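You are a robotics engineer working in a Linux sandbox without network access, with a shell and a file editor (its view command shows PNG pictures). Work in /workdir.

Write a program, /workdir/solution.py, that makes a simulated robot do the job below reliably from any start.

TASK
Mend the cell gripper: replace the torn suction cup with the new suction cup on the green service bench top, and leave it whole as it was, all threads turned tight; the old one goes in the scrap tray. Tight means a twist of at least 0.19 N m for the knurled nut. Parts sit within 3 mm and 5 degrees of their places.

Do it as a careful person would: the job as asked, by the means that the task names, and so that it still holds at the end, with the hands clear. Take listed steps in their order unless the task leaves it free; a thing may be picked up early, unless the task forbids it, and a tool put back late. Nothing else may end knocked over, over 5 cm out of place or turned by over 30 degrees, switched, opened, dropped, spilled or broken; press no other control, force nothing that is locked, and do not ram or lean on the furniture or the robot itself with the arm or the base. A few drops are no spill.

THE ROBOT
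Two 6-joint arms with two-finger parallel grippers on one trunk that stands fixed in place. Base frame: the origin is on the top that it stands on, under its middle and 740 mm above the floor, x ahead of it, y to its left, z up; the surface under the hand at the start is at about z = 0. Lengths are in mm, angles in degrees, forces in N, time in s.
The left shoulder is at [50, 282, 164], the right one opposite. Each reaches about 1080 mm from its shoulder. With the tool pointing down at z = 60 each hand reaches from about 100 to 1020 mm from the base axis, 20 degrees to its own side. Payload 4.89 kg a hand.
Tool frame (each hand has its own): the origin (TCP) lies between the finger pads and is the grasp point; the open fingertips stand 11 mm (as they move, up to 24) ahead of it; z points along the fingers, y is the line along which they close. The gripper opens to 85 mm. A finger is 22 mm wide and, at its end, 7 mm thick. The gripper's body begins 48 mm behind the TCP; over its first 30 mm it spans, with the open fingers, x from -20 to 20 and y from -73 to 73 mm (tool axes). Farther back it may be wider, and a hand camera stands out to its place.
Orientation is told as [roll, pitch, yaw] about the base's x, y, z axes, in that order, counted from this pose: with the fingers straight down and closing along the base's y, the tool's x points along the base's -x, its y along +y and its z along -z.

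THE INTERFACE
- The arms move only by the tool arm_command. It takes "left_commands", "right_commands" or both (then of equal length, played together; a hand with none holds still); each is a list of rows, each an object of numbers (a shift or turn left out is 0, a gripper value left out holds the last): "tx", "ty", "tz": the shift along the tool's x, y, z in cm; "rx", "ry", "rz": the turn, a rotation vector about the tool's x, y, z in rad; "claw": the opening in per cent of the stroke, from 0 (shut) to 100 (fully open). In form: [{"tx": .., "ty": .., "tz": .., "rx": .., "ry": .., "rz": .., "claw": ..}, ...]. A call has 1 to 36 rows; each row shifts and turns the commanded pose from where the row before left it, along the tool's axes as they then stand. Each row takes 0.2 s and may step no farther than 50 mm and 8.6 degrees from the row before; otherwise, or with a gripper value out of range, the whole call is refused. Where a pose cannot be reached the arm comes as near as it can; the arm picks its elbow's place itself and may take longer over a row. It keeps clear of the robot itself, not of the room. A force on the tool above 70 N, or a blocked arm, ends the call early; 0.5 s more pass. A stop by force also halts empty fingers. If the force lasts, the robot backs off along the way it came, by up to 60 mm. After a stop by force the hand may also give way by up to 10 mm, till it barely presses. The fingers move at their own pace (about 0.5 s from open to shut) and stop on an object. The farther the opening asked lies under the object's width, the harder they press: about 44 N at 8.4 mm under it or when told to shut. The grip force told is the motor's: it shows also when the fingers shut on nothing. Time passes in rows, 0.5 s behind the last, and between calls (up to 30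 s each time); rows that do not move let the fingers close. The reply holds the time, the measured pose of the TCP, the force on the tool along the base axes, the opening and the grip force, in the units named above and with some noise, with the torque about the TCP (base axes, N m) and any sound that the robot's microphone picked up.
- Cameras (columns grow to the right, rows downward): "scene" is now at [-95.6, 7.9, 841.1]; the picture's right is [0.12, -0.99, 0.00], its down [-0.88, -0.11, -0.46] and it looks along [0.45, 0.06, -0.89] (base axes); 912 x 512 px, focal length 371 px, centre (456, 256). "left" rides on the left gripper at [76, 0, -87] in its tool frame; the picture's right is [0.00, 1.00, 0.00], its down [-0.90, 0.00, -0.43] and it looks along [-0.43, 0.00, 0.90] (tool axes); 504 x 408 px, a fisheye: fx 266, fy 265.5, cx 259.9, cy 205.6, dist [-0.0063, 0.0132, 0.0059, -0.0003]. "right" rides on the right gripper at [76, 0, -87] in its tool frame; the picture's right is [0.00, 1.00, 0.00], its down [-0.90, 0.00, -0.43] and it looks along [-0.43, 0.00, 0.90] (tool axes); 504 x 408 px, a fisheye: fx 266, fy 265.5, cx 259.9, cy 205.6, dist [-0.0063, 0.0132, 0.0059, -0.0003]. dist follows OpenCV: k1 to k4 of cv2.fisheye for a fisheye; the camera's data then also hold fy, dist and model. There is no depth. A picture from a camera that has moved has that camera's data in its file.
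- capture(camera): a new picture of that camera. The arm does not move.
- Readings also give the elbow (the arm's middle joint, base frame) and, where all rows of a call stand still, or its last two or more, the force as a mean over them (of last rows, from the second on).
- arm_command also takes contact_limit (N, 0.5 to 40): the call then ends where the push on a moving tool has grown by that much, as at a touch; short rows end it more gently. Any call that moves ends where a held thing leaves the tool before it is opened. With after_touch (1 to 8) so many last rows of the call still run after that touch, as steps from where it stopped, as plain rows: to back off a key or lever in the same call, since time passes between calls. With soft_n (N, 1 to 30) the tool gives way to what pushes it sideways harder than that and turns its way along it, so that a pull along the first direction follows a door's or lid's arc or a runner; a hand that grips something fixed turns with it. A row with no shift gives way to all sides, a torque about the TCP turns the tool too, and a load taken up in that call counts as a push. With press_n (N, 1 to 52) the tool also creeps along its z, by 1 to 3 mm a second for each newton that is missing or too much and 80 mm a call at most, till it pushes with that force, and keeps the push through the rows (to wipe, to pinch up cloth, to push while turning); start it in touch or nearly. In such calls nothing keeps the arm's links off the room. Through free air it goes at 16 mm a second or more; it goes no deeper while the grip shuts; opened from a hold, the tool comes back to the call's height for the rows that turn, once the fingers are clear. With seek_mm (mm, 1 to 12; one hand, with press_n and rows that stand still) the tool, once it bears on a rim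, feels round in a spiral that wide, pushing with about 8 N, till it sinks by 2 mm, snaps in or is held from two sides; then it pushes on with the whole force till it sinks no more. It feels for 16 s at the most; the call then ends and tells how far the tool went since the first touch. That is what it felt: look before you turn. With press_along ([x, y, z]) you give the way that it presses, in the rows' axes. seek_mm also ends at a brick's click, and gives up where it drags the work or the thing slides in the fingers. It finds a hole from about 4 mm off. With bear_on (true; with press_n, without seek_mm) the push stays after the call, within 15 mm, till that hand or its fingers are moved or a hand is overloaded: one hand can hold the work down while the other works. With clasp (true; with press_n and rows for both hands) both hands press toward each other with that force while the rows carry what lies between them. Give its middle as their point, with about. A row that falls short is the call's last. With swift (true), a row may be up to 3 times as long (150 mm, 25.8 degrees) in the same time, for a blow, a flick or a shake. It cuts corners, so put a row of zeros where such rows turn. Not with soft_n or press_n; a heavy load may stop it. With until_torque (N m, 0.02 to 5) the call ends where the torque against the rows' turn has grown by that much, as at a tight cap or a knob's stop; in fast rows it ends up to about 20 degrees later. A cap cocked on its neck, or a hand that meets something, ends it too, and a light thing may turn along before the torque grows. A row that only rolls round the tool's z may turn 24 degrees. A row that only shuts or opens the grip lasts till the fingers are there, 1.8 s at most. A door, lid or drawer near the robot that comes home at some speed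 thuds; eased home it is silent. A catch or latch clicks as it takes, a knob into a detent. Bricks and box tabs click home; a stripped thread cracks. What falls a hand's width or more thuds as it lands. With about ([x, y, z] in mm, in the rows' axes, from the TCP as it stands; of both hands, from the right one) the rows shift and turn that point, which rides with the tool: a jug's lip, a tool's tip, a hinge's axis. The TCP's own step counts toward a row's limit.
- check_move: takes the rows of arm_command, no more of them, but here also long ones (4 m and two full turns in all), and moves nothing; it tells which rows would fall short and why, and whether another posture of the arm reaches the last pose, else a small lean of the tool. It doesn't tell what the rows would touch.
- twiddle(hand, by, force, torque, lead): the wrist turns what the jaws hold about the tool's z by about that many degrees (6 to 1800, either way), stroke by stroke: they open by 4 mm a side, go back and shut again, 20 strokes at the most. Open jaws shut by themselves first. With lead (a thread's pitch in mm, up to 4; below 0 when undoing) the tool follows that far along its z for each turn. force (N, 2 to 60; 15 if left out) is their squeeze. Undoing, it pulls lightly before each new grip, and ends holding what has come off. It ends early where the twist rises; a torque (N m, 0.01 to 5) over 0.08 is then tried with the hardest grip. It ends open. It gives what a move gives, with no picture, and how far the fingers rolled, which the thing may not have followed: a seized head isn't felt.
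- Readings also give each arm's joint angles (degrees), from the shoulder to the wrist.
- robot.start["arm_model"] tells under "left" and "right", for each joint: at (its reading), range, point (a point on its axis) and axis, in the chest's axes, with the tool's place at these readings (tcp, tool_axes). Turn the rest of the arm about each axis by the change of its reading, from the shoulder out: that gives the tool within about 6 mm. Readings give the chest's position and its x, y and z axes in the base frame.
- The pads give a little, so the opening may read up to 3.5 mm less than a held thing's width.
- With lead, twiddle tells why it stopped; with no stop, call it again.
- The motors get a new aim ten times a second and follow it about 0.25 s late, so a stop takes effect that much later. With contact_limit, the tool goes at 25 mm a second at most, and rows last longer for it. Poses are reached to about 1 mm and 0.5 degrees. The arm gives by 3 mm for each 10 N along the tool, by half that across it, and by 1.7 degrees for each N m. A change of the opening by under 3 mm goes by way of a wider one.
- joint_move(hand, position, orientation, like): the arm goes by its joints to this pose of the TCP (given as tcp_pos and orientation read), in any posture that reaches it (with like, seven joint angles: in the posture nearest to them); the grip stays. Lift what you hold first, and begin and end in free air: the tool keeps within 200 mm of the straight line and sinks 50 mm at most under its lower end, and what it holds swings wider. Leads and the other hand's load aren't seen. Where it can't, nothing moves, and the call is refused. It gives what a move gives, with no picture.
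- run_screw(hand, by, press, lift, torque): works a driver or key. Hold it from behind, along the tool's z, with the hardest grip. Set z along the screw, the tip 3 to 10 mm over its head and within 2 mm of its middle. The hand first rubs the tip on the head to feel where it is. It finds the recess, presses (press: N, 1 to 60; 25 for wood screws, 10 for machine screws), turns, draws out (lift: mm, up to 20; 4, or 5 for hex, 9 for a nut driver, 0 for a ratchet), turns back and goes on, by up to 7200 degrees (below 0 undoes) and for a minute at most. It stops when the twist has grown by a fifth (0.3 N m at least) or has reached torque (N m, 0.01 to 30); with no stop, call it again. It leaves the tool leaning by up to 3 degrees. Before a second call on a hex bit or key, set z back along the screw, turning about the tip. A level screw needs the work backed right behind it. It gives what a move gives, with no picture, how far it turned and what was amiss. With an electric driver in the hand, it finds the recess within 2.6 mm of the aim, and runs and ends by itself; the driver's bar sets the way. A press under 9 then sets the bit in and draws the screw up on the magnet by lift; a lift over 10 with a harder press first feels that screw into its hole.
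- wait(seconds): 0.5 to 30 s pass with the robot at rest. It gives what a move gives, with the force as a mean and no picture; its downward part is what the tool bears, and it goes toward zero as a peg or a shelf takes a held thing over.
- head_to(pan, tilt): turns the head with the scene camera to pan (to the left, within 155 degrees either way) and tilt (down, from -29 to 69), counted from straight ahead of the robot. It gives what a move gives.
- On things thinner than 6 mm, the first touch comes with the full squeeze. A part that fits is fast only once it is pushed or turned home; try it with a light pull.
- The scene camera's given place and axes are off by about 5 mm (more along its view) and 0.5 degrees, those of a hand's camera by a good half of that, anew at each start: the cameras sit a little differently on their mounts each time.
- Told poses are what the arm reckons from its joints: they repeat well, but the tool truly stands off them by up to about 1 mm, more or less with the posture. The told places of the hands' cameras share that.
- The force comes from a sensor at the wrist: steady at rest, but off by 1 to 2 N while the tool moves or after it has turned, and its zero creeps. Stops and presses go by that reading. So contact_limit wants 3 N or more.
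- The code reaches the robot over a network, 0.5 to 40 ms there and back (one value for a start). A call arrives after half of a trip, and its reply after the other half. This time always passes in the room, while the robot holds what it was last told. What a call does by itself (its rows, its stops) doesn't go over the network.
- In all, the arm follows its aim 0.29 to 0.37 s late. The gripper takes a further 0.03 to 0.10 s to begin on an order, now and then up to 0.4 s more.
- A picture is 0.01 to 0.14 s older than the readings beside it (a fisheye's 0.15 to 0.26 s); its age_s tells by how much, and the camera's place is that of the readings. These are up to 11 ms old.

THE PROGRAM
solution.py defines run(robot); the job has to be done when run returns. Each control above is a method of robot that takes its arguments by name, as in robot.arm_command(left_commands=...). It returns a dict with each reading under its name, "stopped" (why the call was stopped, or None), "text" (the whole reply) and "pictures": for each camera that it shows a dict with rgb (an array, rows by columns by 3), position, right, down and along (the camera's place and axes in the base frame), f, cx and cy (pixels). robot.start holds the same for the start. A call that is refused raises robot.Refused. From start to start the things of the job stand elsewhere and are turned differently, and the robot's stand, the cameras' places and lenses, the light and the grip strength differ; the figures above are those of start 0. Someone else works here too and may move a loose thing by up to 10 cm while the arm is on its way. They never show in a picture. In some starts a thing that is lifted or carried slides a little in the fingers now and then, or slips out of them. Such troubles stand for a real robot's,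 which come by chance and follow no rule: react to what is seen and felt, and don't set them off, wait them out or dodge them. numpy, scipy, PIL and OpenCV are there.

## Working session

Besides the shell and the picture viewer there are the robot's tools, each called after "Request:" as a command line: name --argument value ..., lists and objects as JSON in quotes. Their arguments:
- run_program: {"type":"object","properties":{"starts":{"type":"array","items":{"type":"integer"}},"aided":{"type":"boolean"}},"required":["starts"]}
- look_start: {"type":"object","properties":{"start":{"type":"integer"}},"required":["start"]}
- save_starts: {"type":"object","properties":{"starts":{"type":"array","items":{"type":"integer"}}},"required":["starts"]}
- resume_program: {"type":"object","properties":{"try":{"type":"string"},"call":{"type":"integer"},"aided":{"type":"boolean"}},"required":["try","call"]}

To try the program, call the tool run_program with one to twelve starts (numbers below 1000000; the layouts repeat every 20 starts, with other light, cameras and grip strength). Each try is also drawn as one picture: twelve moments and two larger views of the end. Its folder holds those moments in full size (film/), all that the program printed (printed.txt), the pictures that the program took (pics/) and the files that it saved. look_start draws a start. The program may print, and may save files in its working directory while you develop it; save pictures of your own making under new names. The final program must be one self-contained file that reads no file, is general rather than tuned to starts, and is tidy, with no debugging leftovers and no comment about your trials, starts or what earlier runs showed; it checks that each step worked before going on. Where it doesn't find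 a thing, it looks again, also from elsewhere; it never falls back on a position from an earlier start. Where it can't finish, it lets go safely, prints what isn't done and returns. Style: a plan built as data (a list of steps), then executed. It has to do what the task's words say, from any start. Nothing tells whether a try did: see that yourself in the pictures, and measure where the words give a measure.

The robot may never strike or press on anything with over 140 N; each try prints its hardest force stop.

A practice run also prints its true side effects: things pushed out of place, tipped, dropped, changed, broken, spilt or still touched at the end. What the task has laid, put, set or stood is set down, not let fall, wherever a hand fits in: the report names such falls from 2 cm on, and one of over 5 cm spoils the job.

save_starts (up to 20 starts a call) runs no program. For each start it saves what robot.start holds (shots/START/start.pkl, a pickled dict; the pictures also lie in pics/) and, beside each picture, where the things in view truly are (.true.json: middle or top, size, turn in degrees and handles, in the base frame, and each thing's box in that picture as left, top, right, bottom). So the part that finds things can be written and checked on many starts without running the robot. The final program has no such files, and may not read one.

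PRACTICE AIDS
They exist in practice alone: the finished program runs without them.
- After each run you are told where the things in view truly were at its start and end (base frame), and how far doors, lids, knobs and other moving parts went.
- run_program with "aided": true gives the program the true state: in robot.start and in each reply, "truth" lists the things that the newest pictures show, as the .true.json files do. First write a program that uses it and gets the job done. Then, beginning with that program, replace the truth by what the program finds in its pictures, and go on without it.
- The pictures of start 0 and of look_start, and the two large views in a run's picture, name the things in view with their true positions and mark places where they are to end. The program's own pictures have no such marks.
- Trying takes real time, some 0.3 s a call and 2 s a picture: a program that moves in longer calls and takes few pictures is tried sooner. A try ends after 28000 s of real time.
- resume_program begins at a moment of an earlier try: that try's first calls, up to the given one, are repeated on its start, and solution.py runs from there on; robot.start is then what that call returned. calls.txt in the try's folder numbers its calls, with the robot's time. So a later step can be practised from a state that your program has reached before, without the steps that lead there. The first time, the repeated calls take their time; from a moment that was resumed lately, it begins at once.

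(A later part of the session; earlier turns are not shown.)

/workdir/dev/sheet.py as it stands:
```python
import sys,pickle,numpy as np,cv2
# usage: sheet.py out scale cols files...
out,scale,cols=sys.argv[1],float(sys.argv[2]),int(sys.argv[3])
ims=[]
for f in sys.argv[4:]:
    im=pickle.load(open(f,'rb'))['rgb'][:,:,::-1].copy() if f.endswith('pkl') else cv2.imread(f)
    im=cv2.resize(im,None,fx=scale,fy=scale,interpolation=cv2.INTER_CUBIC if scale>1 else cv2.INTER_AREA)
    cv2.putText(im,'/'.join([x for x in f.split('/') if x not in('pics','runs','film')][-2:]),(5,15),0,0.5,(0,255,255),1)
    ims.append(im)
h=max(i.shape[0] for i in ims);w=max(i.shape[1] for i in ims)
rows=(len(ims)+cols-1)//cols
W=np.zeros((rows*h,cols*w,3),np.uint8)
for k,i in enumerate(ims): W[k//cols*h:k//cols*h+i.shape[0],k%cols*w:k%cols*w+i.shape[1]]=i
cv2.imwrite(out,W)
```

```bash
cd /workdir; for d in $(ls -d runs/* | tail -12); do echo $d; grep -E "NEW (s0|c0|c3|c4|c5|c6|c7)|\[\"|\['|claw 0" $d/printed.txt | sed 's/array//' | cut -c1-170; done
```

```text
runs/010_start1
   NEW s0 [(([  41.7,  102.8, -303.6]), [419.0, 74.0, 26.0], 0, 137.0)] [[358.0, -178.0, 18.0]]
   NEW c0 [(([   1.3,   -0.7, -143.6]), [419.0, 74.0, 26.0], 0, 137.0)] [[358.0, -178.0, 18.0]]
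claw 0 -> t 31.5 [418.5  74.4  53.5] [   0.    -0.1 -179.9] F [ 0.5 -1.3  2.4] T [ 0.18 -0.02  0.02] gap 12.8 40.7  
   NEW c3 [(([  0.5,   0.6, -27.5]), [419.0, 75.0, 26.0], 1, 137.0)] [[358.0, -178.0, 18.0]]
   NEW c4 [(([  0.6,  -0.4, -27.9]), [419.0, 74.0, 157.0], 0, 138.0)] [[358.0, -178.0, 18.0]]
   NEW c5 [(([ -0.6,  -0.7, -27.4]), [317.0, -67.0, 157.0], 0, 48.0)] [[358.0, -178.0, 18.0]]
   NEW c6 [(([  0.8,   0.2, -27.8]), [419.0, 75.0, 157.0], 0, 137.0)] [[358.0, -178.0, 18.0]]
   NEW c7 [(([  0.5,   0. , -27.3]), [419.0, 75.0, 43.0], 0, 137.0)] [[358.0, -178.0, 18.0]]
runs/010_start12
   NEW s0 [(([  41.4,   69.4, -303.5]), [369.0, 40.0, 26.0], 0, 92.0)] [[268.0, -219.0, 18.0]]
   NEW c0 [(([   0.1,    0.8, -143. ]), [369.0, 40.0, 26.0], 0, 92.0)] [[268.0, -219.0, 18.0]]
claw 0 -> t 32.4 [368.5  39.6  53.2] [  -0.1    0.  -179.9] F [-5.   1.1 -1.2] T [-0.22 -0.75 -0.04] gap 12.8 42.5  
   NEW c3 [(([  0.5,  -0.6, -27.2]), [369.0, 39.0, 26.0], 0, 92.0)] [[268.0, -219.0, 18.0]]
   NEW c4 [(([  0.4,  -0.5, -26.8]), [369.0, 39.0, 158.0], 0, 92.0)] [[268.0, -219.0, 18.0]]
   NEW c5 [(([ -0.2,  -0.3, -27. ]), [268.0, -68.0, 157.0], 0, 2.0)] [[268.0, -219.0, 18.0]]
   NEW c6 [(([ -0.2,  -0.2, -27.1]), [368.0, 39.0, 157.0], 0, 104.0)] [[268.0, -219.0, 18.0]]
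   NEW c7 [(([  0.3,  -0.7, -27. ]), [369.0, 39.0, 43.0], 0, 104.0)] [[268.0, -219.0, 18.0]]
runs/010_start13
   NEW s0 [(([ -83.8,  195.8, -302.9]), [344.0, 166.0, 27.0], 6, 140.0)] [[368.0, -219.0, 18.0]]
   NEW c0 [(([  -0.4,    0.3, -142.7]), [344.0, 166.0, 27.0], 6, 140.0)] []
claw 0 -> t 31.5 [344.4 165.5  53.7] [  0.1  -0.1 -46.3] F [ 1.7 -0.5 -1.5] T [0.05 0.21 0.02] gap 12.8 39.7  
   NEW c3 [(([ -0.4,   0.5, -26.7]), [344.0, 166.0, 27.0], 5, 139.0)] [[368.0, -219.0, 18.0]]
   NEW c4 [(([ -0.4,   0.3, -26.7]), [344.0, 166.0, 158.0], 5, 139.0)] []
   NEW c5 [(([ -0.2,   0.4, -26.9]), [368.0, -67.0, 158.0], 5, -85.0)] [[368.0, -219.0, 18.0]]
   NEW c6 [(([ -1.3,   0.8, -26.2]), [343.0, 167.0, 159.0], 5, 139.0)] []
   NEW c7 [(([ -1.3,   1. , -26.3]), [343.0, 167.0, 44.0], 5, 139.0)] [[368.0, -219.0, 18.0]]
runs/010_start15
   NEW s0 [(([-162.2,  -58.2, -303.7]), [165.0, -38.0, 26.0], 0, -149.0)] [[253.0, -129.0, 18.0]]
   NEW c0 [(([   0.2,    1.1, -143.3]), [165.0, -38.0, 26.0], 0, -149.0)] [[253.0, -129.0, 18.0]]
claw 0 -> t 31.1 [164.7 -38.7  54. ] [-0.1 -0.2  0.2] F [ 0.1 -0.1  0.1] T [0.02 0.02 0.03] gap 12.7 34.6  
   NEW c3 [(([  0.3,  -0.3, -27.9]), [165.0, -39.0, 26.0], 1, -149.0)] [[253.0, -129.0, 18.0]]
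      ['the right forearm leant on something, up to 26 N', 'stops so far: 1', 'stopped in row 4 (right hand): the arm was blocked (forearm on something outside); the comm
   NEW c4 [(([  0.3,  -0.3, -28.1]), [165.0, -39.0, 149.0], 1, -149.0)] [[253.0, -129.0, 18.0]]
      ['the right forearm leant on something, up to 25 N', 'stops so far: 1']
      ['the right forearm leant on something, up to 20 N', 'heard: thud', 'stops so far: 1']
   NEW c5 [(([ -81.5,  -17.2, -160.2]), [186.0, -35.0, 26.0], 0, -57.0)] [[253.0, -129.0, 18.0]]
      ['stops so far: 1', 'stopped in row 1 (right hand): the held thing left the tool; the commanded pose is now the measured one']
      ['the right forearm leant on something, up to 67 N', 'hardest press of base, trunk or arm so far: 63 N', 'stops so far: 2', 'stopped in row 12 (right hand): the arm
   NEW c6 [(([  17.4,   -8. , -157.7]), [186.0, -35.0, 26.0], 0, -57.0)] [[253.0, -129.0, 18.0]]
      ['hardest press of base, trunk or arm so far: 63 N', 'stops so far: 2']
   NEW c7 [(([ 17. ,  -7.8, -44.1]), [186.0, -35.0, 26.0], 0, -57.0)] [[253.0, -129.0, 18.0]]
runs/010_start16
   NEW s0 [(([   1.2,   68.8, -303. ]), [479.0, -10.0, 26.0], 0, 81.0)] [[418.0, -269.0, 18.0]]
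   NEW c0 [(([   0. ,    0.9, -142.8]), [479.0, -10.0, 26.0], 0, 81.0)] [[418.0, -269.0, 18.0]]
claw 0 -> t 35.7 [478.9 -22.2  68. ] [  2.2   0.2 179.6] F [-11.7 -46.2  40.6] T [-0.52  0.18 -0.02] gap 40.0 28.2  
   NEW c3 [(([  0.1,  11.2, -42. ]), [479.0, -11.0, 26.0], 3, 81.0)] [[418.0, -269.0, 18.0]]
   NEW c4 [(([   0.1,    0.2, -158.2]), [479.0, -10.0, 26.0], 0, 81.0)] [[418.0, -269.0, 18.0]]
   NEW c5 [(([  60.9,  107.5, -158.3]), [479.0, -10.0, 26.0], 0, 81.0)] [[418.0, -269.0, 18.0]]
   NEW c6 [(([   0.6,    0.6, -158. ]), [479.0, -10.0, 26.0], 0, 81.0)] [[418.0, -269.0, 18.0]]
   NEW c7 [(([ -0.5,  -0.2, -50. ]), [479.0, -10.0, 26.0], 0, 81.0)] [[418.0, -269.0, 18.0]]
runs/010_start19
   NEW s0 [(([-117.1,  -62.7, -304.4]), [260.0, -42.0, 26.0], 0, -4.0)] [[318.0, -169.0, 18.0]]
   NEW c0 [(([   0.8,    0.3, -144.3]), [260.0, -42.0, 26.0], 0, -4.0)] [[318.0, -169.0, 18.0]]
claw 0 -> t 30.9 [259.4 -42.1  54.5] [0.  0.2 2.9] F [-0.4  0.3  1.7] T [-0.05 -0.04  0.  ] gap 12.9 45.9  
   NEW c3 [(([  0.6,   0.1, -28.5]), [260.0, -42.0, 26.0], 0, -4.0)] [[318.0, -169.0, 18.0]]
   NEW c4 [(([  1. ,   0.5, -28.5]), [260.0, -42.0, 157.0], 0, -4.0)] [[318.0, -169.0, 18.0]]
   NEW c5 [(([  0.6,   0.4, -28. ]), [318.0, -17.0, 157.0], 0, 83.0)] [[318.0, -169.0, 18.0]]
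   NEW c6 [(([  1. ,   0.4, -28.2]), [261.0, -42.0, 157.0], 0, -4.0)] [[318.0, -169.0, 18.0]]
   NEW c7 [(([  0.7,   0.8, -28.8]), [260.0, -42.0, 42.0], 0, -4.0)] [[318.0, -169.0, 18.0]]
runs/010_start2
   NEW s0 [(([ -21.6,  163.1, -303.8]), [306.0, 134.0, 26.0], 0, 30.0)] [[267.0, -185.0, 18.0]]
   NEW c0 [(([   0. ,    0.4, -144. ]), [306.0, 134.0, 26.0], 0, 30.0)] [[267.0, -185.0, 18.0]]
claw 0 -> t 30.6 [306.  133.8  54. ] [   0.     0.  -179.8] F [-9.8  5.7  3. ] T [-0.89 -1.37 -0.03] gap 12.8 39.2  
   NEW c3 [(([  0. ,   0.2, -28. ]), [306.0, 134.0, 26.0], 0, 30.0)] [[267.0, -185.0, 18.0]]
   NEW c4 [(([  0.2,   0.4, -27.7]), [306.0, 134.0, 157.0], 0, 30.0)] [[267.0, -185.0, 18.0]]
   NEW c5 [(([  0.1,   1. , -27.9]), [268.0, -66.0, 157.0], 0, -60.0)] [[267.0, -185.0, 18.0]]
   NEW c6 [(([ -0.2,   0.4, -28.1]), [305.0, 134.0, 157.0], 0, 29.0)] [[267.0, -185.0, 18.0]]
   NEW c7 [(([ -0.7,   0.1, -28.1]), [305.0, 134.0, 42.0], 0, 29.0)] [[267.0, -185.0, 18.0]]
runs/010_start3
   NEW s0 [(([  70.5,   16.9, -304.1]), [448.0, 38.0, 26.0], 0, 108.0)] [[318.0, -169.0, 18.0]]
   NEW c0 [(([  -0.2,   -0.9, -144. ]), [448.0, 38.0, 26.0], 0, 108.0)] [[318.0, -169.0, 18.0]]
claw 0 -> t 30.2 [447.5  38.5  54.5] [  0.   -0.2 179.8] F [-4.2 -2.   0. ] T [ 0.18 -0.67  0.01] gap 12.9 37.3  
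   NEW c3 [(([  0.5,   0.5, -28.5]), [448.0, 39.0, 26.0], 1, 108.0)] [[318.0, -169.0, 18.0]]
   NEW c4 [(([  0.4,  -0.2, -28.2]), [448.0, 38.0, 157.0], 1, 108.0)] [[318.0, -169.0, 18.0]]
   NEW c5 [(([  0.2,  -0.3, -28.7]), [318.0, -17.0, 157.0], 1, 18.0)] [[318.0, -169.0, 18.0]]
   NEW c6 [(([  0.5,   0.2, -28.1]), [448.0, 39.0, 157.0], 1, 108.0)] [[318.0, -169.0, 18.0]]
   NEW c7 [(([  0.2,  -0.2, -28.8]), [448.0, 38.0, 42.0], 1, 108.0)] [[318.0, -169.0, 18.0]]
runs/010_start4
   NEW s0 [(([-145.9,   53.5, -303.5]), [282.0, 74.0, 26.0], 0, 27.0)] [[326.0, -102.0, 18.0]]
   NEW c0 [(([   0.1,    0. , -143.8]), [282.0, 74.0, 26.0], 0, 27.0)] [[326.0, -102.0, 18.0]]
claw 0 -> t 30.7 [282.4  73.7  53.2] [ 0.  -0.2 -0.1] F [-0.6 -0.3  0.5] T [ 0.01 -0.09  0.  ] gap 12.9 42.2  
   NEW c3 [(([ -0.4,   0.3, -27.2]), [282.0, 74.0, 26.0], 0, 28.0)] [[326.0, -102.0, 18.0]]
   NEW c4 [(([  0.2,   0.5, -27.4]), [282.0, 74.0, 157.0], 0, 28.0)] [[326.0, -102.0, 18.0]]
   NEW c5 [(([  0.1,  -1.2, -27.8]), [368.0, -18.0, 157.0], 0, 117.0)] [[326.0, -102.0, 18.0]]
      ['heard: thud']
   NEW c6 [(([  -1.9,   -1.4, -158.8]), [280.0, 73.0, 26.0], 0, 32.0)] [[326.0, -102.0, 18.0]]
      ['stopped in row 1 (right hand): the held thing left the tool; the commanded pose is now the measured one']
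   NEW c7 [(([  -1.9,   -1.4, -158.7]), [280.0, 73.0, 26.0], 0, 32.0)] [[326.0, -102.0, 18.0]]
runs/010_start6
   NEW s0 [(([-123.7,    4.5, -304.2]), [254.0, 25.0, 26.0], 0, -126.0)] [[308.0, -126.0, 18.0]]
   NEW c0 [(([  -0.1,    0.3, -144.2]), [254.0, 25.0, 26.0], 0, -126.0)] [[308.0, -126.0, 18.0]]
claw 0 -> t 30.3 [253.9  25.   54.3] [0.3 0.  0. ] F [-0.3  0.   0.2] T [ 0.   -0.03  0.  ] gap 12.9 48.0  
   NEW c3 [(([  0.1,   0. , -28.3]), [254.0, 25.0, 26.0], 0, -126.0)] [[308.0, -126.0, 18.0]]
   NEW c4 [(([ -0.2,   0.5, -28.4]), [254.0, 25.0, 157.0], 0, -126.0)] [[308.0, -126.0, 18.0]]
   NEW c5 [(([ -0.3,  -0.3, -28.4]), [318.0, -18.0, 157.0], 0, -37.0)] [[308.0, -126.0, 18.0]]
   NEW c6 [(([ -0.1,   0.1, -28.4]), [254.0, 25.0, 157.0], 0, -126.0)] [[308.0, -126.0, 18.0]]
   NEW c7 [(([ -0.5,   0. , -28.5]), [254.0, 25.0, 42.0], 0, -126.0)] [[308.0, -126.0, 18.0]]
runs/010_start7
   NEW s0 [(([-144.1,  121.4, -304.4]), [184.0, 142.0, 26.0], 0, -42.0)] [[268.0, -169.0, 18.0]]
   NEW c0 [(([   0.2,    0.4, -144.1]), [184.0, 142.0, 26.0], 0, -42.0)] [[268.0, -169.0, 18.0]]
claw 0 -> t 29.9 [184.5 142.4  54.6] [-0.1 -0.2 -0.1] F [-0.3 -0.5  0.6] T [ 0.03 -0.04  0.02] gap 12.7 37.6  
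   NEW c3 [(([ -0.5,  -0.4, -28.6]), [184.0, 142.0, 26.0], 1, -42.0)] [[268.0, -169.0, 18.0]]
   NEW c4 [(([ -0.3,  -0.1, -28.6]), [184.0, 142.0, 157.0], 1, -41.0)] [[268.0, -169.0, 18.0]]
   NEW c5 [(([  0.1,  -0.5, -28.9]), [268.0, -17.0, 157.0], 1, 49.0)] [[268.0, -169.0, 18.0]]
   NEW c6 [(([ -0.5,  -0.1, -28.8]), [184.0, 142.0, 157.0], 1, -41.0)] [[268.0, -169.0, 18.0]]
   NEW c7 [(([ -0.5,  -0.2, -29. ]), [184.0, 142.0, 42.0], 1, -41.0)] [[268.0, -169.0, 18.0]]
runs/010_start9
   NEW s0 [(([  31.9,   44.4, -304.2]), [510.0, 65.0, 26.0], 0, 90.0)] [[459.0, -123.0, 18.0]]
   NEW c0 [(([  -0.1,    0.2, -144.1]), [510.0, 65.0, 26.0], 0, 90.0)] [[459.0, -123.0, 18.0]]
claw 0 -> t 31.5 [510.2  65.1  54.1] [  -0.2    0.1 -180. ] F [ 1.2  4.7 -5.5] T [-0.79  0.08  0.1 ] gap 12.8 35.4  
   NEW c3 [(([ -0.2,  -0.1, -28.1]), [510.0, 65.0, 26.0], 0, 90.0)] [[459.0, -123.0, 18.0]]
   NEW c4 [(([ -0.6,  -0.6, -28.5]), [509.0, 64.0, 157.0], 0, 90.0)] [[459.0, -123.0, 18.0]]
   NEW c5 [(([ -0.5,  -0.1, -28.2]), [418.0, -17.0, 157.0], 0, 0.0)] [[459.0, -123.0, 18.0]]
   NEW c6 [(([ -0.8,   0.1, -28.3]), [509.0, 65.0, 157.0], 0, 90.0)] [[459.0, -123.0, 18.0]]
   NEW c7 [(([ -0.5,  -0.2, -28.1]), [510.0, 65.0, 42.0], 0, 90.0)] [[459.0, -123.0, 18.0]]
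```

```bash
cd /workdir/runs; ls 010_start15/film; python3 ../dev/sheet.py /tmp/m.png 1 2 010_start15/film/08* 010_start15/film/09*;  python3 ../dev/sheet.py /tmp/c.png 1 4 010_start16/{s0,c0,c1,c2}.pkl 010_start13/{s0,c1,c2,c5}.pkl; python3 - <<'EOF'
import pickle
for s in (15,7):
  print(open(f'010_start{s}/calls.txt').read()[-100:])
EOF
```

```text
00_0s.png
01_6s.png
02_11s.png
03_11s.png
04_16s.png
05_22s.png
06_27s.png
07_34s.png
08_39s.png
09_39s.png
10_44s.png
11_47s.png
arm_command
44 44.3 s wait
45 44.4 s capture
46 45.6 s arm_command
47 46.6 s wait
48 46.6 s capture

arm_command
44 41.4 s wait
45 41.4 s capture
46 42.6 s arm_command
47 43.6 s wait
48 43.6 s capture
```

View /tmp/m.png

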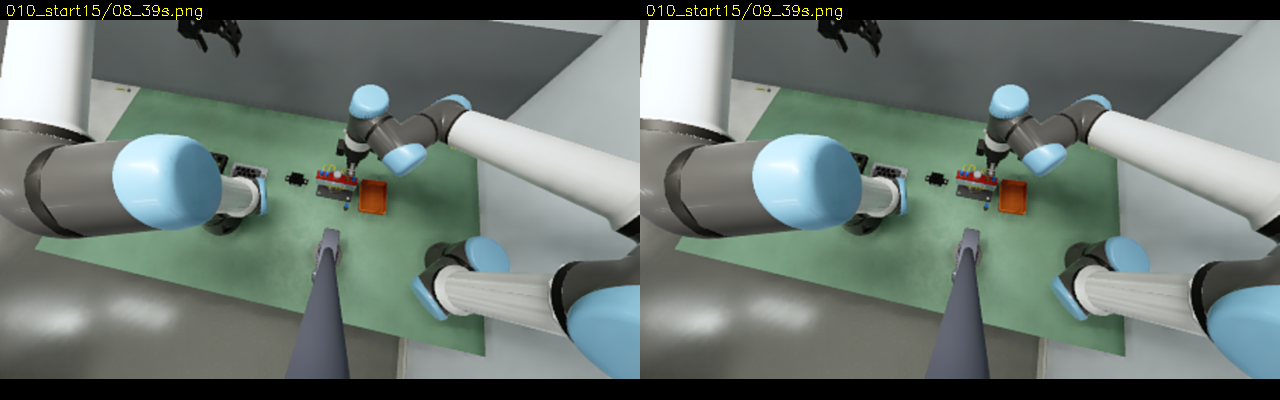

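View /tmp/c.png

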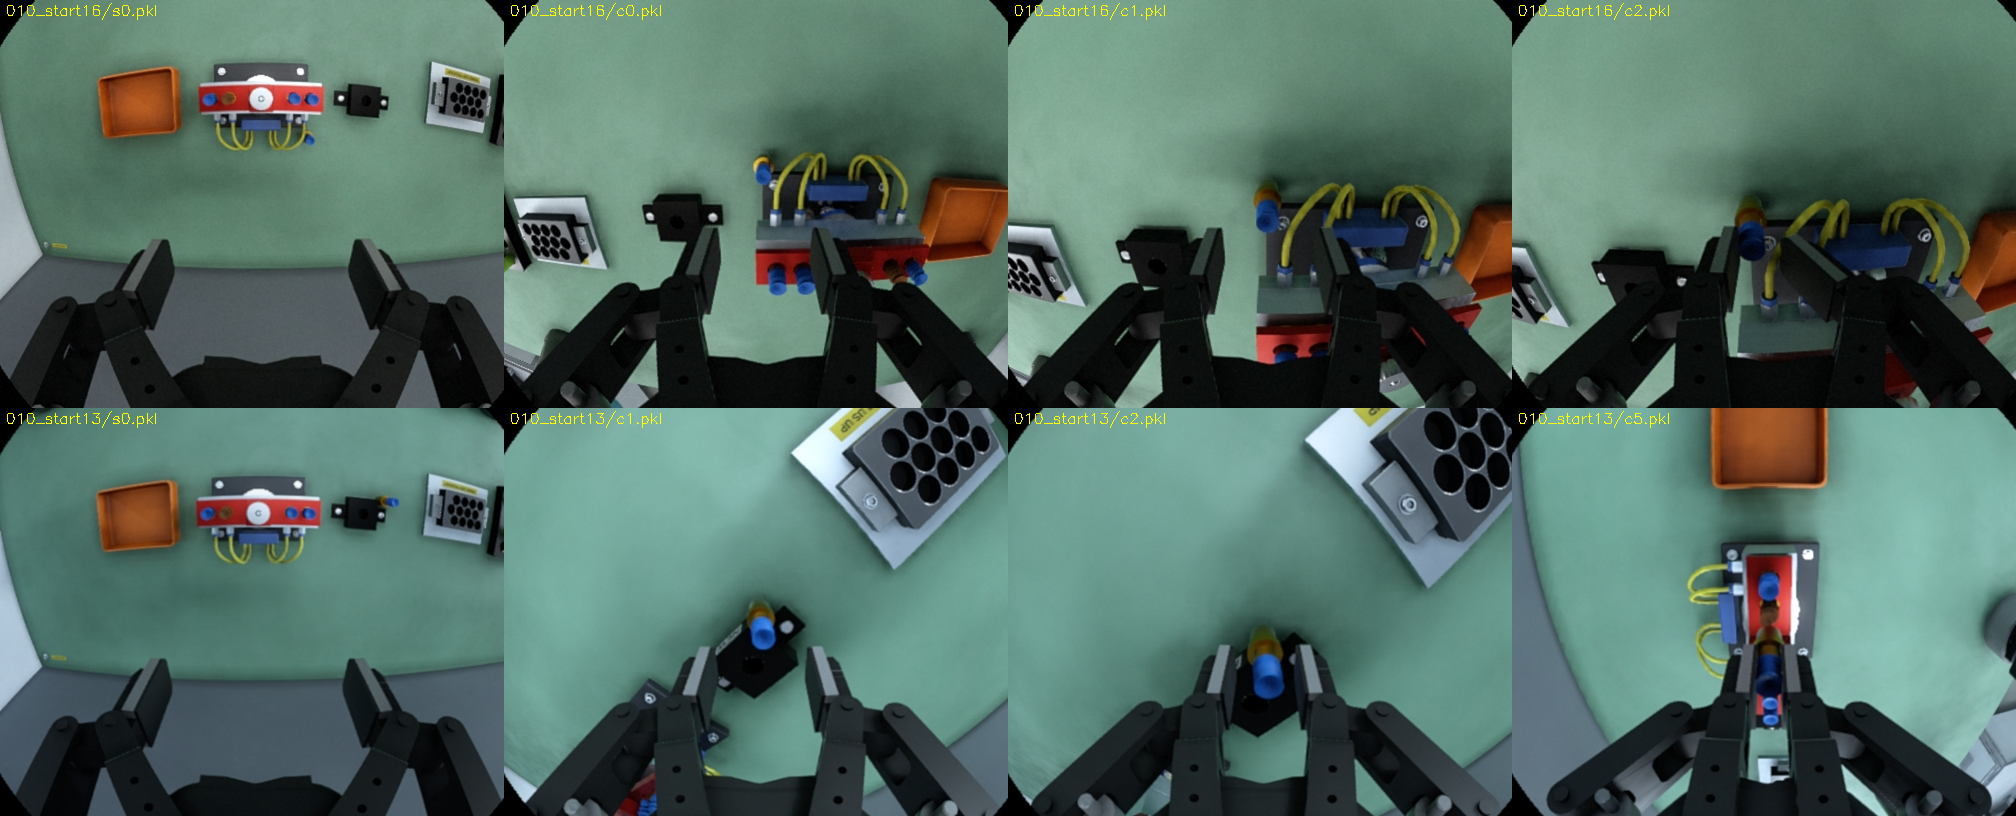

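```bash
cd /workdir; ls; ls dev runs; cat dev/base.py; cat dev/e6.py; cat dev/e9.py
```

```text
dev
pics
runs
shots
solution.py
start0
dev:
base.py
e1.py
e2.py
e3.py
e4.py
e5.py
e6.py
e7.py
e8.py
e9.py
sheet.py

runs:
002_start0
003_start0
004_start0
005_start0
006_start0
007_start0
008_start0
009_start0
010_start1
010_start12
010_start13
010_start15
010_start16
010_start19
010_start2
010_start3
010_start4
010_start6
010_start7
010_start9
import numpy as np, cv2, pickle
from scipy.spatial.transform import Rotation as Rot
DOWN = np.diag([-1.0, 1.0, -1.0])
def axes(rpy):
    return Rot.from_euler('xyz', rpy, degrees=True).as_matrix() @ DOWN
class Arm:
    def __init__(s, robot, hand):
        s.r, s.h, s.last = robot, hand, robot.start
        s.n = 0; s.sync()
    def sync(s): s.cp, s.cR = s.pos, s.R
    def g(s, k): return np.array(s.last[f'{s.h}_{k}'], float)
    @property
    def pos(s): return s.g('tcp_pos')
    @property
    def R(s): return axes(s.g('orientation'))
    def cmd(s, rows, **kw):
        s.last = s.r.arm_command(**{s.h + '_commands': rows}, **kw)
        return s.last
    def rows(s, p, rpy=None, step=40, claw=None, turn=8.0):
        p0, R0 = s.cp, s.cR
        R1 = R0 if rpy is None else (axes(rpy) if np.ndim(rpy) == 1 else rpy)
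        rv = Rot.from_matrix(R0.T @ R1).as_rotvec()
        d = np.array(p, float) - p0
        n = max(1, int(np.ceil(np.linalg.norm(d) / step)), int(np.ceil(np.degrees(np.linalg.norm(rv)) / turn)))
        out = []
        R = R0
        for i in range(n):
            t = R.T @ d / n / 10
            row = dict(zip(('tx', 'ty', 'tz', 'rx', 'ry', 'rz'), map(float, [*t, *(rv / n)])))
            if claw is not None: row['claw'] = float(claw / 85 * 100)
            out.append(row)
            R = R @ Rot.from_rotvec(rv / n).as_matrix()
        s.cp, s.cR = np.array(p, float), R1
        return out
    def move(s, p, rpy=None, step=40, claw=None, **kw):
        rows = s.rows(p, rpy, step, claw)
        for i in range(0, len(rows), 36):
            s.cmd(rows[i:i + 36], **kw)
            if s.last['stopped']:
                s.cp[2] = s.pos[2]; break
        s.say('move %s %s' % (np.round(p, 1), rpy if np.ndim(rpy) < 2 else ''))
        return s.last
    def claw(s, mm):
        s.cmd([{'claw': float(mm / 85 * 100)}]); s.say('claw %s' % mm)
    def say(s, t):
        l = s.last
        print(t, '->', 't', l['time'], s.pos, s.g('orientation'), 'F', s.g('force'), 'T', s.g('ft_torque'), 'gap', s.g('finger_gap'), s.g('gripper_force'), 'STOP' if l['stopped'] else '', '')
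        extra = [x for x in l['text'].split('\n') if not x.startswith(('time', 'left_', 'right_', 'chest', 'head', 'right joints', 'left joints'))]
        if extra: print('     ', extra)
    def shot(s, name, cam=None):
        cam = cam or s.h
        r = s.r.capture(camera=cam)
        p = dict(r['pictures'][cam]); p['tcp'] = s.pos; p['rpy'] = s.g('orientation'); p['truth'] = r.get('truth'); p['gap'] = s.g('finger_gap')
        pickle.dump(p, open(name + '.pkl', 'wb'))
        return p
def truth(p, *names):
    for o in p.get('truth') or []:
        if any(o['name'].startswith(n) for n in names): print('   TRUE', {k: v for k, v in o.items() if k not in ('box', 'size')})
def roll(a, deg, dz=0, rate=23, **kw):
    n = int(np.ceil(abs(deg) / rate))
    a.cmd([{'rz': -np.radians(deg / n), 'tz': -dz / n / 10}] * n, **kw); a.say('roll %s' % deg)
    if a.last['stopped']:
        a.cR = axes([0, 0, a.g('orientation')[2]])
    else:
        a.cR = Rot.from_euler('z', deg, degrees=True).as_matrix() @ a.cR; a.cp = a.cp + [0, 0, dz]
def roll(a, deg, dz=0, rate=23, **kw):
    n = int(np.ceil(abs(deg) / rate))
    a.cmd([{'rz': -np.radians(deg / n), 'tz': -dz / n / 10}] * n, **kw); a.say('roll %s' % deg)
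    if a.last['stopped']:
        a.cR = axes([0, 0, a.g('orientation')[2]])
    else:
        a.cR = Rot.from_euler('z', deg, degrees=True).as_matrix() @ a.cR; a.cp = a.cp + [0, 0, dz]
def run(robot):
    np.set_printoptions(suppress=True)
    a = Arm(robot, 'right'); a.cR = axes([0, 0, 0])
    c = np.array([368., 21.2, 0]); Y = [0, 0, 90]
    a.move(c + [0, 0, 170], [0, 0, 0], claw=85); a.shot('v0')
    roll(a, 90); a.shot('v1')
    roll(a, 90); a.shot('v2')
    roll(a, -270); a.shot('v3')
    a.move(c + [0, 0, 135], [0, 0, -100], claw=36, step=10)
    for k in range(8):
        a.claw(20)
        if k == 0:
            for j in range(8): roll(a, 2)
        roll(a, 280 - 16 * (k == 0), 280 / 360)
        if k < 7:
            a.claw(34); roll(a, -280)
    a.move(a.cp + [0, 0, 16], None, step=2, contact_limit=8)
    truth(a.shot('a'), 'knurled')
    a.move(c + [0, 0, 175], Y)
    a.move([500, 100, 175], Y)
    a.move([500, 100, 35], Y)
    a.move([500, 100, 22], Y, step=1, contact_limit=6)
    a.claw(45)
    a.move([500, 100, 170], Y)
    a.move(c + [0, 0, 170], Y)
    a.move(c + [0, 0, 118], Y, step=10)
    a.claw(24)
    a.move(c + [0, 0, 165], Y, step=4)
    a.move([520, -60, 165], Y)
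    a.move([520, -60, 38], Y)
    a.move([520, -60, 22], Y, step=1, contact_limit=6)
    a.claw(50)
    a.move([520, -60, 170], Y)
    a.move(c + [0, -38, 160], Y, claw=30)
    a.move(c + [0, -38, 116], Y, step=8)
    a.claw(6)
    a.move(c + [0, -38, 145], Y, step=4)
    a.move(c + [0, -38, 180], Y)
    a.move([379, -137, 180], Y)
    a.move([379, -137, 64], Y)
    a.move([379, -137, 50], Y, step=1, contact_limit=6)
    a.claw(30)
    a.move([379, -137, 170], Y); truth(a.shot('b'), 'torn')
    a.move(c + [0, 38, 150], Y); a.shot('c')
    a.move(c + [0, 0, 150], Y); a.shot('c2')
    a.move([263, -11, 160], Y)
    a.move([263, -11, 90], Y, claw=50); a.shot('d')
    a.move([263, -11, 52], Y, step=10); a.shot('e')
    a.claw(6); truth(a.shot('f'), 'suction')
    a.move([263, -11, 180], Y)
    a.move(c + [0, -38, 180], Y)
    a.move(c + [0, -38, 138], Y, step=10); truth(a.shot('g'), 'suction')
    a.move(c + [0, -38, 110], Y, step=1, contact_limit=6); truth(a.shot('h'), 'suction')
    if a.pos[2] > 118: return
    a.claw(30)
    a.move(c + [0, -38, 170], Y)
    a.move([520, -60, 170], Y, claw=50)
    a.move([520, -60, 30], Y, step=25)
    a.claw(24)
    a.move([520, -60, 170], Y)
    a.move(c + [0, 0, 170], Y)
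    a.move(c + [0, 0, 157], Y); truth(a.shot('i'), 'retain')
    a.move(c + [0, 0, 112], Y, step=1.5, contact_limit=6); truth(a.shot('j'), 'retain')
    if a.pos[2] > 120: return
    a.claw(45)
    a.move(c + [0, 0, 170], Y)
    a.move([500, 100, 170], Y)
    a.move([500, 100, 27], Y, step=25); a.shot('k')
    a.claw(20)
    a.move([500, 100, 170], Y)
    a.move(c + [0, 0, 170], [0, 0, 180])
    a.move(c + [0, 0, 155], None); truth(a.shot('l'), 'knurled')
    a.move(c + [0, 0, 135], None, step=1, contact_limit=6); truth(a.shot('m'), 'knurled')
    if a.pos[2] > 143: return
    a.move(a.cp + [0, 0, -1])
    for k in range(10):
        a.claw(20)
        roll(a, -280, -280 / 360, rate=15, until_torque=0.2); st = a.last['stopped']
        truth(a.shot('n%d' % k), 'knurled')
        if st: break
        a.claw(34); roll(a, 280)
def run(robot):
    np.set_printoptions(suppress=True)
    a = Arm(robot, 'right'); a.cR = axes([0, 0, 0])
    l = Arm(robot, 'left')
    T = lambda n, r=None: [o for o in (r or a.last)['truth'] if o['name'] == n]
    c = np.array(T('knurled nut')[0]['centre']) * [1, 1, 0]
    def new(r=None):
        return [o for o in T('suction cup', r) if abs(o['centre'][0] - c[0]) > 2 or abs(o['centre'][2] - 90) > 1]
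    def go(p, yaw, **kw):
        y0 = np.degrees(Rot.from_matrix(a.cR @ DOWN).as_euler('xyz')[2]); y0 = (y0 + 135) % 360 - 135
        if abs(yaw - y0) > 10: roll(a, yaw - y0)
        a.move(p, [0, 0, yaw], **kw)
    def shot(n):
        a.last = robot.wait(seconds=0.5)
        p = a.shot(n); print('   NEW', n, [(np.round(np.array(o['centre']) - a.pos, 1), o['centre'], o['tilt'], o['yaw']) for o in new(p)], [o['centre'] for o in T('scrap tray', p)])
        return p
    cup = np.array(new()[0]['centre']) * [1, 1, 0]
    l.move([430, 400, 400])
    go(c + [60, 0, 330], 0); shot('s0')
    for k, yaw in enumerate((0, -90, 180, 90)):
        u = np.array([np.cos(np.radians(yaw)), np.sin(np.radians(yaw)), 0])
        go(c + 30 * u + [0, 0, 160], yaw)
        if k == 3: a.shot('quick')
        shot('v%d' % k)
    d = np.array([c[0], np.clip(cup[1], c[1] - 60, c[1] + 170), 0]) - cup
    yaw = (np.degrees(np.arctan2(d[1], d[0])) + 130) % 360 - 130; yaw = np.clip(yaw, -100, 195)
    go(cup + [0, 0, 170], yaw, claw=45); p = shot('c0')
    cup = np.array(new(p)[0]['centre']) * [1, 1, 0]
    go(cup + [0, 0, 170], yaw, claw=45)
    go(cup + [0, 0, 95], yaw); p = shot('c1')
    cup2 = np.array(new(p)[0]['centre']) * [1, 1, 0]
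    if np.linalg.norm(cup2 - cup) > 3: return
    go(cup + [0, 0, 54], yaw, step=10, claw=30); shot('c2')
    a.claw(0); shot('c3')
    go(cup + [0, 0, 185], yaw); shot('c4')
    go(c + [0, -38, 185], 90); shot('c5')
    go(cup + [0, 0, 185], yaw); shot('c6')
    go(cup + [0, 0, 70], yaw); shot('c7')
```

```bash
cd /workdir; cat shots/0/pics/*scene*.true.json | head -150; ls shots/0 shots/0/pics; python3 -c "
import pickle
d=pickle.load(open('shots/0/start.pkl','rb'))
for k,v in d.items():
    if k!='pictures': print(k,':',v)
"
```

```text
{"time_s": 0.0, "things": [{"name": "suction cup", "centre": [368.0, 59.0, 90.0], "size": [18.0, 18.0, 52.0], "yaw": -90.0, "tilt": 0, "foot_top_z": [64.0, 116.0], "box": [454, 216, 460, 226]}, {"name": "suction cup", "centre": [368.0, 80.0, 90.0], "size": [18.0, 18.0, 52.0], "yaw": -90.0, "tilt": 0, "foot_top_z": [64.0, 116.0], "box": [445, 215, 451, 226]}, {"name": "suction cup", "centre": [263.0, -11.0, 26.0], "size": [18.0, 18.0, 52.0], "yaw": -177.0, "tilt": 0, "foot_top_z": [0.0, 52.0], "box": [477, 272, 484, 286]}, {"name": "suction cup", "centre": [368.0, -37.0, 90.0], "size": [18.0, 18.0, 52.0], "yaw": -90.0, "tilt": 0, "foot_top_z": [64.0, 116.0], "box": [495, 220, 501, 231]}, {"name": "retaining plate", "centre": [368.0, 21.0, 98.0], "size": [150.0, 32.0, 20.0], "yaw": -90.0, "tilt": 0, "foot_top_z": [88.0, 108.0], "box": [440, 217, 505, 236]}, {"name": "knurled nut", "centre": [368.0, 21.0, 115.0], "size": [26.0, 26.0, 15.0], "yaw": -90.0, "tilt": 0, "foot_top_z": [108.0, 123.0], "box": [467, 214, 479, 225]}, {"name": "torn suction cup", "centre": [368.0, -17.0, 90.0], "size": [18.0, 18.0, 52.0], "yaw": -90.0, "tilt": 0, "foot_top_z": [64.0, 116.0], "box": [486, 219, 492, 230]}, {"name": "grip scrap", "top": [379.0, -137.0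, 4.0], "size": [124.0, 94.0], "yaw": -99.0}, {"name": "scrap tray", "centre": [379.0, -137.0, 18.0], "size": [130.0, 100.0, 35.0], "yaw": -99.0, "tilt": 0, "foot_top_z": [0.0, 35.0], "box": [505, 219, 564, 269]}]}shots/0:
pics
start.pkl

shots/0/pics:
000_left.json
000_left.png
000_left.true.json
000_right.json
000_right.png
000_right.true.json
000_scene.json
000_scene.png
000_scene.true.json
stopped : None
text : time: 0.0
left_tcp_pos: [544.0, 249.7, 355.8]
left_orientation: [0.0, 0.0, 0.0]
left_force: [0.0, 0.0, 0.0]
left_ft_torque: [0.0, 0.0, 0.0]
left_finger_gap: 85.3
left_gripper_force: 0.1
left_joint angles: [4.2, 0.4, 0.0, 88.3, 88.8, 90.0, 4.2]
left_elbow: [63.1, 412.8, 589.1]
right_tcp_pos: [513.1, -227.1, 369.8]
right_orientation: [0.0, -0.1, 0.0]
right_force: [0.0, 0.0, 0.0]
right_ft_torque: [0.0, 0.0, 0.0]
right_finger_gap: 85.3
right_gripper_force: 0.1
right_joint angles: [7.3, -2.4, 0.0, 89.1, 86.7, 90.0, 7.3]
right_elbow: [40.8, -415.1, 589.0]
chest position: [0.3, 0.1, 163.8]
chest axes: [[1.0, 0.0, 0.0], [0.0, 1.0, 0.0], [0.0, 0.0, 1.0]]
head pan, tilt: [7.0, 62.9]
time : 0.0
left_tcp_pos : [544.0, 249.7, 355.8]
left_orientation : [0.0, 0.0, 0.0]
left_force : [0.0, 0.0, 0.0]
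left_ft_torque : [0.0, 0.0, 0.0]
left_finger_gap : 85.3
left_gripper_force : 0.1
left_joint angles : [4.2, 0.4, 0.0, 88.3, 88.8, 90.0, 4.2]
left_elbow : [63.1, 412.8, 589.1]
right_tcp_pos : [513.1, -227.1, 369.8]
right_orientation : [0.0, -0.1, 0.0]
right_force : [0.0, 0.0, 0.0]
right_ft_torque : [0.0, 0.0, 0.0]
right_finger_gap : 85.3
right_gripper_force : 0.1
right_joint angles : [7.3, -2.4, 0.0, 89.1, 86.7, 90.0, 7.3]
right_elbow : [40.8, -415.1, 589.0]
chest position : [0.3, 0.1, 163.8]
chest axes : [[1.0, 0.0, 0.0], [0.0, 1.0, 0.0], [0.0, 0.0, 1.0]]
head pan, tilt : [7.0, 62.9]
arm_model : {'left': {'at': [4.23, 0.44, 0.0, 88.28, 88.76, 89.97, 4.24], 'range': [[-170.0, 170.0], [-95.0, 112.0], [0.0, 0.0], [2.0, 164.0], [-66.0, 273.0], [-170.0, 170.0], [-175.0, 175.0]], 'point': [[60.0, 420.0, 0.0], [49.8, 282.4, 0.0], [49.8, 282.4, 0.0], [62.7, 412.8, 425.0], [453.6, 383.9, 433.8], [444.2, 257.2, 433.8], [544.0, 249.8, 333.9]], 'axis': [[0.0, 0.0, -1.0], [0.0738, 0.9973, 0.0], [0.0, 0.0, 0.0], [0.0738, 0.9973, 0.0], [-0.0738, -0.9973, 0.0], [0.9973, -0.0738, 0.0007], [-0.0007, 0.0005, 1.0]], 'slides': [False, False, False, False, False, False, False], 'tcp': [544.1, 249.7, 191.8], 'tool_axes': [[-1.0, -0.0001, -0.0007], [-0.0001, 1.0, -0.0005], [0.0007, -0.0005, -1.0]]}, 'right': {'at': [7.27, -2.4, 0.0, 89.06, 86.73, 89.98, 7.26], 'range': [[-170.0, 170.0], [-95.0, 112.0], [0.0, 0.0], [2.0, 164.0], [-66.0, 273.0], [-170.0, 170.0], [-175.0, 175.0]], 'point': [[60.0, -420.0, 0.0], [42.5, -283.1, 0.0], [42.5, -283.1, 0.0], [41.4, -415.3, 424.7], [429.6, -365.8, 447.5], [413.5, -239.8, 447.5], [512.9, -227.1, 347.7]], 'axis': [[0.0, 0.0, 1.0], [-0.1266, 0.992, 0.0], [0.0, 0.0, 0.0], [-0.1266, 0.992, 0.0], [0.1266, -0.992, 0.0], [-0.992, -0.1266, -0.0012], [0.0012, 0.0004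, -1.0]], 'slides': [False, False, False, False, False, False, False], 'tcp': [513.0, -227.0, 205.6], 'tool_axes': [[-1.0, -0.0003, -0.0012], [-0.0003, 1.0, 0.0004], [0.0012, 0.0004, -1.0]]}}
```

```bash
cd /workdir; cat dev/sheet.py; python3 dev/sheet.py /tmp/a.png 1 3 runs/010_start1/{s0,v0,v1,v2,v3,c0}.pkl; ls runs/010_start1 runs/006_start0
```

```text
import sys,pickle,numpy as np,cv2
# usage: sheet.py out scale cols files...
out,scale,cols=sys.argv[1],float(sys.argv[2]),int(sys.argv[3])
ims=[]
for f in sys.argv[4:]:
    im=pickle.load(open(f,'rb'))['rgb'][:,:,::-1].copy() if f.endswith('pkl') else cv2.imread(f)
    im=cv2.resize(im,None,fx=scale,fy=scale,interpolation=cv2.INTER_CUBIC if scale>1 else cv2.INTER_AREA)
    cv2.putText(im,'/'.join([x for x in f.split('/') if x not in('pics','runs','film')][-2:]),(5,15),0,0.5,(0,255,255),1)
    ims.append(im)
h=max(i.shape[0] for i in ims);w=max(i.shape[1] for i in ims)
rows=(len(ims)+cols-1)//cols
W=np.zeros((rows*h,cols*w,3),np.uint8)
for k,i in enumerate(ims): W[k//cols*h:k//cols*h+i.shape[0],k%cols*w:k%cols*w+i.shape[1]]=i
cv2.imwrite(out,W)
runs/006_start0:
a.pkl
b.pkl
c.pkl
calls.txt
d.pkl
e.pkl
f.pkl
film
film.png
g.pkl
h.pkl
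i.pkl
j.pkl
k.pkl
k2.pkl
l.pkl
m.pkl
n.pkl
o.pkl
p.pkl
pics
printed.txt
solution.py

runs/010_start1:
c0.pkl
c1.pkl
c2.pkl
c3.pkl
c4.pkl
c5.pkl
c6.pkl
c7.pkl
calls.txt
film
film.png
pics
printed.txt
quick.pkl
s0.pkl
solution.py
v0.pkl
v1.pkl
v2.pkl
v3.pkl
```

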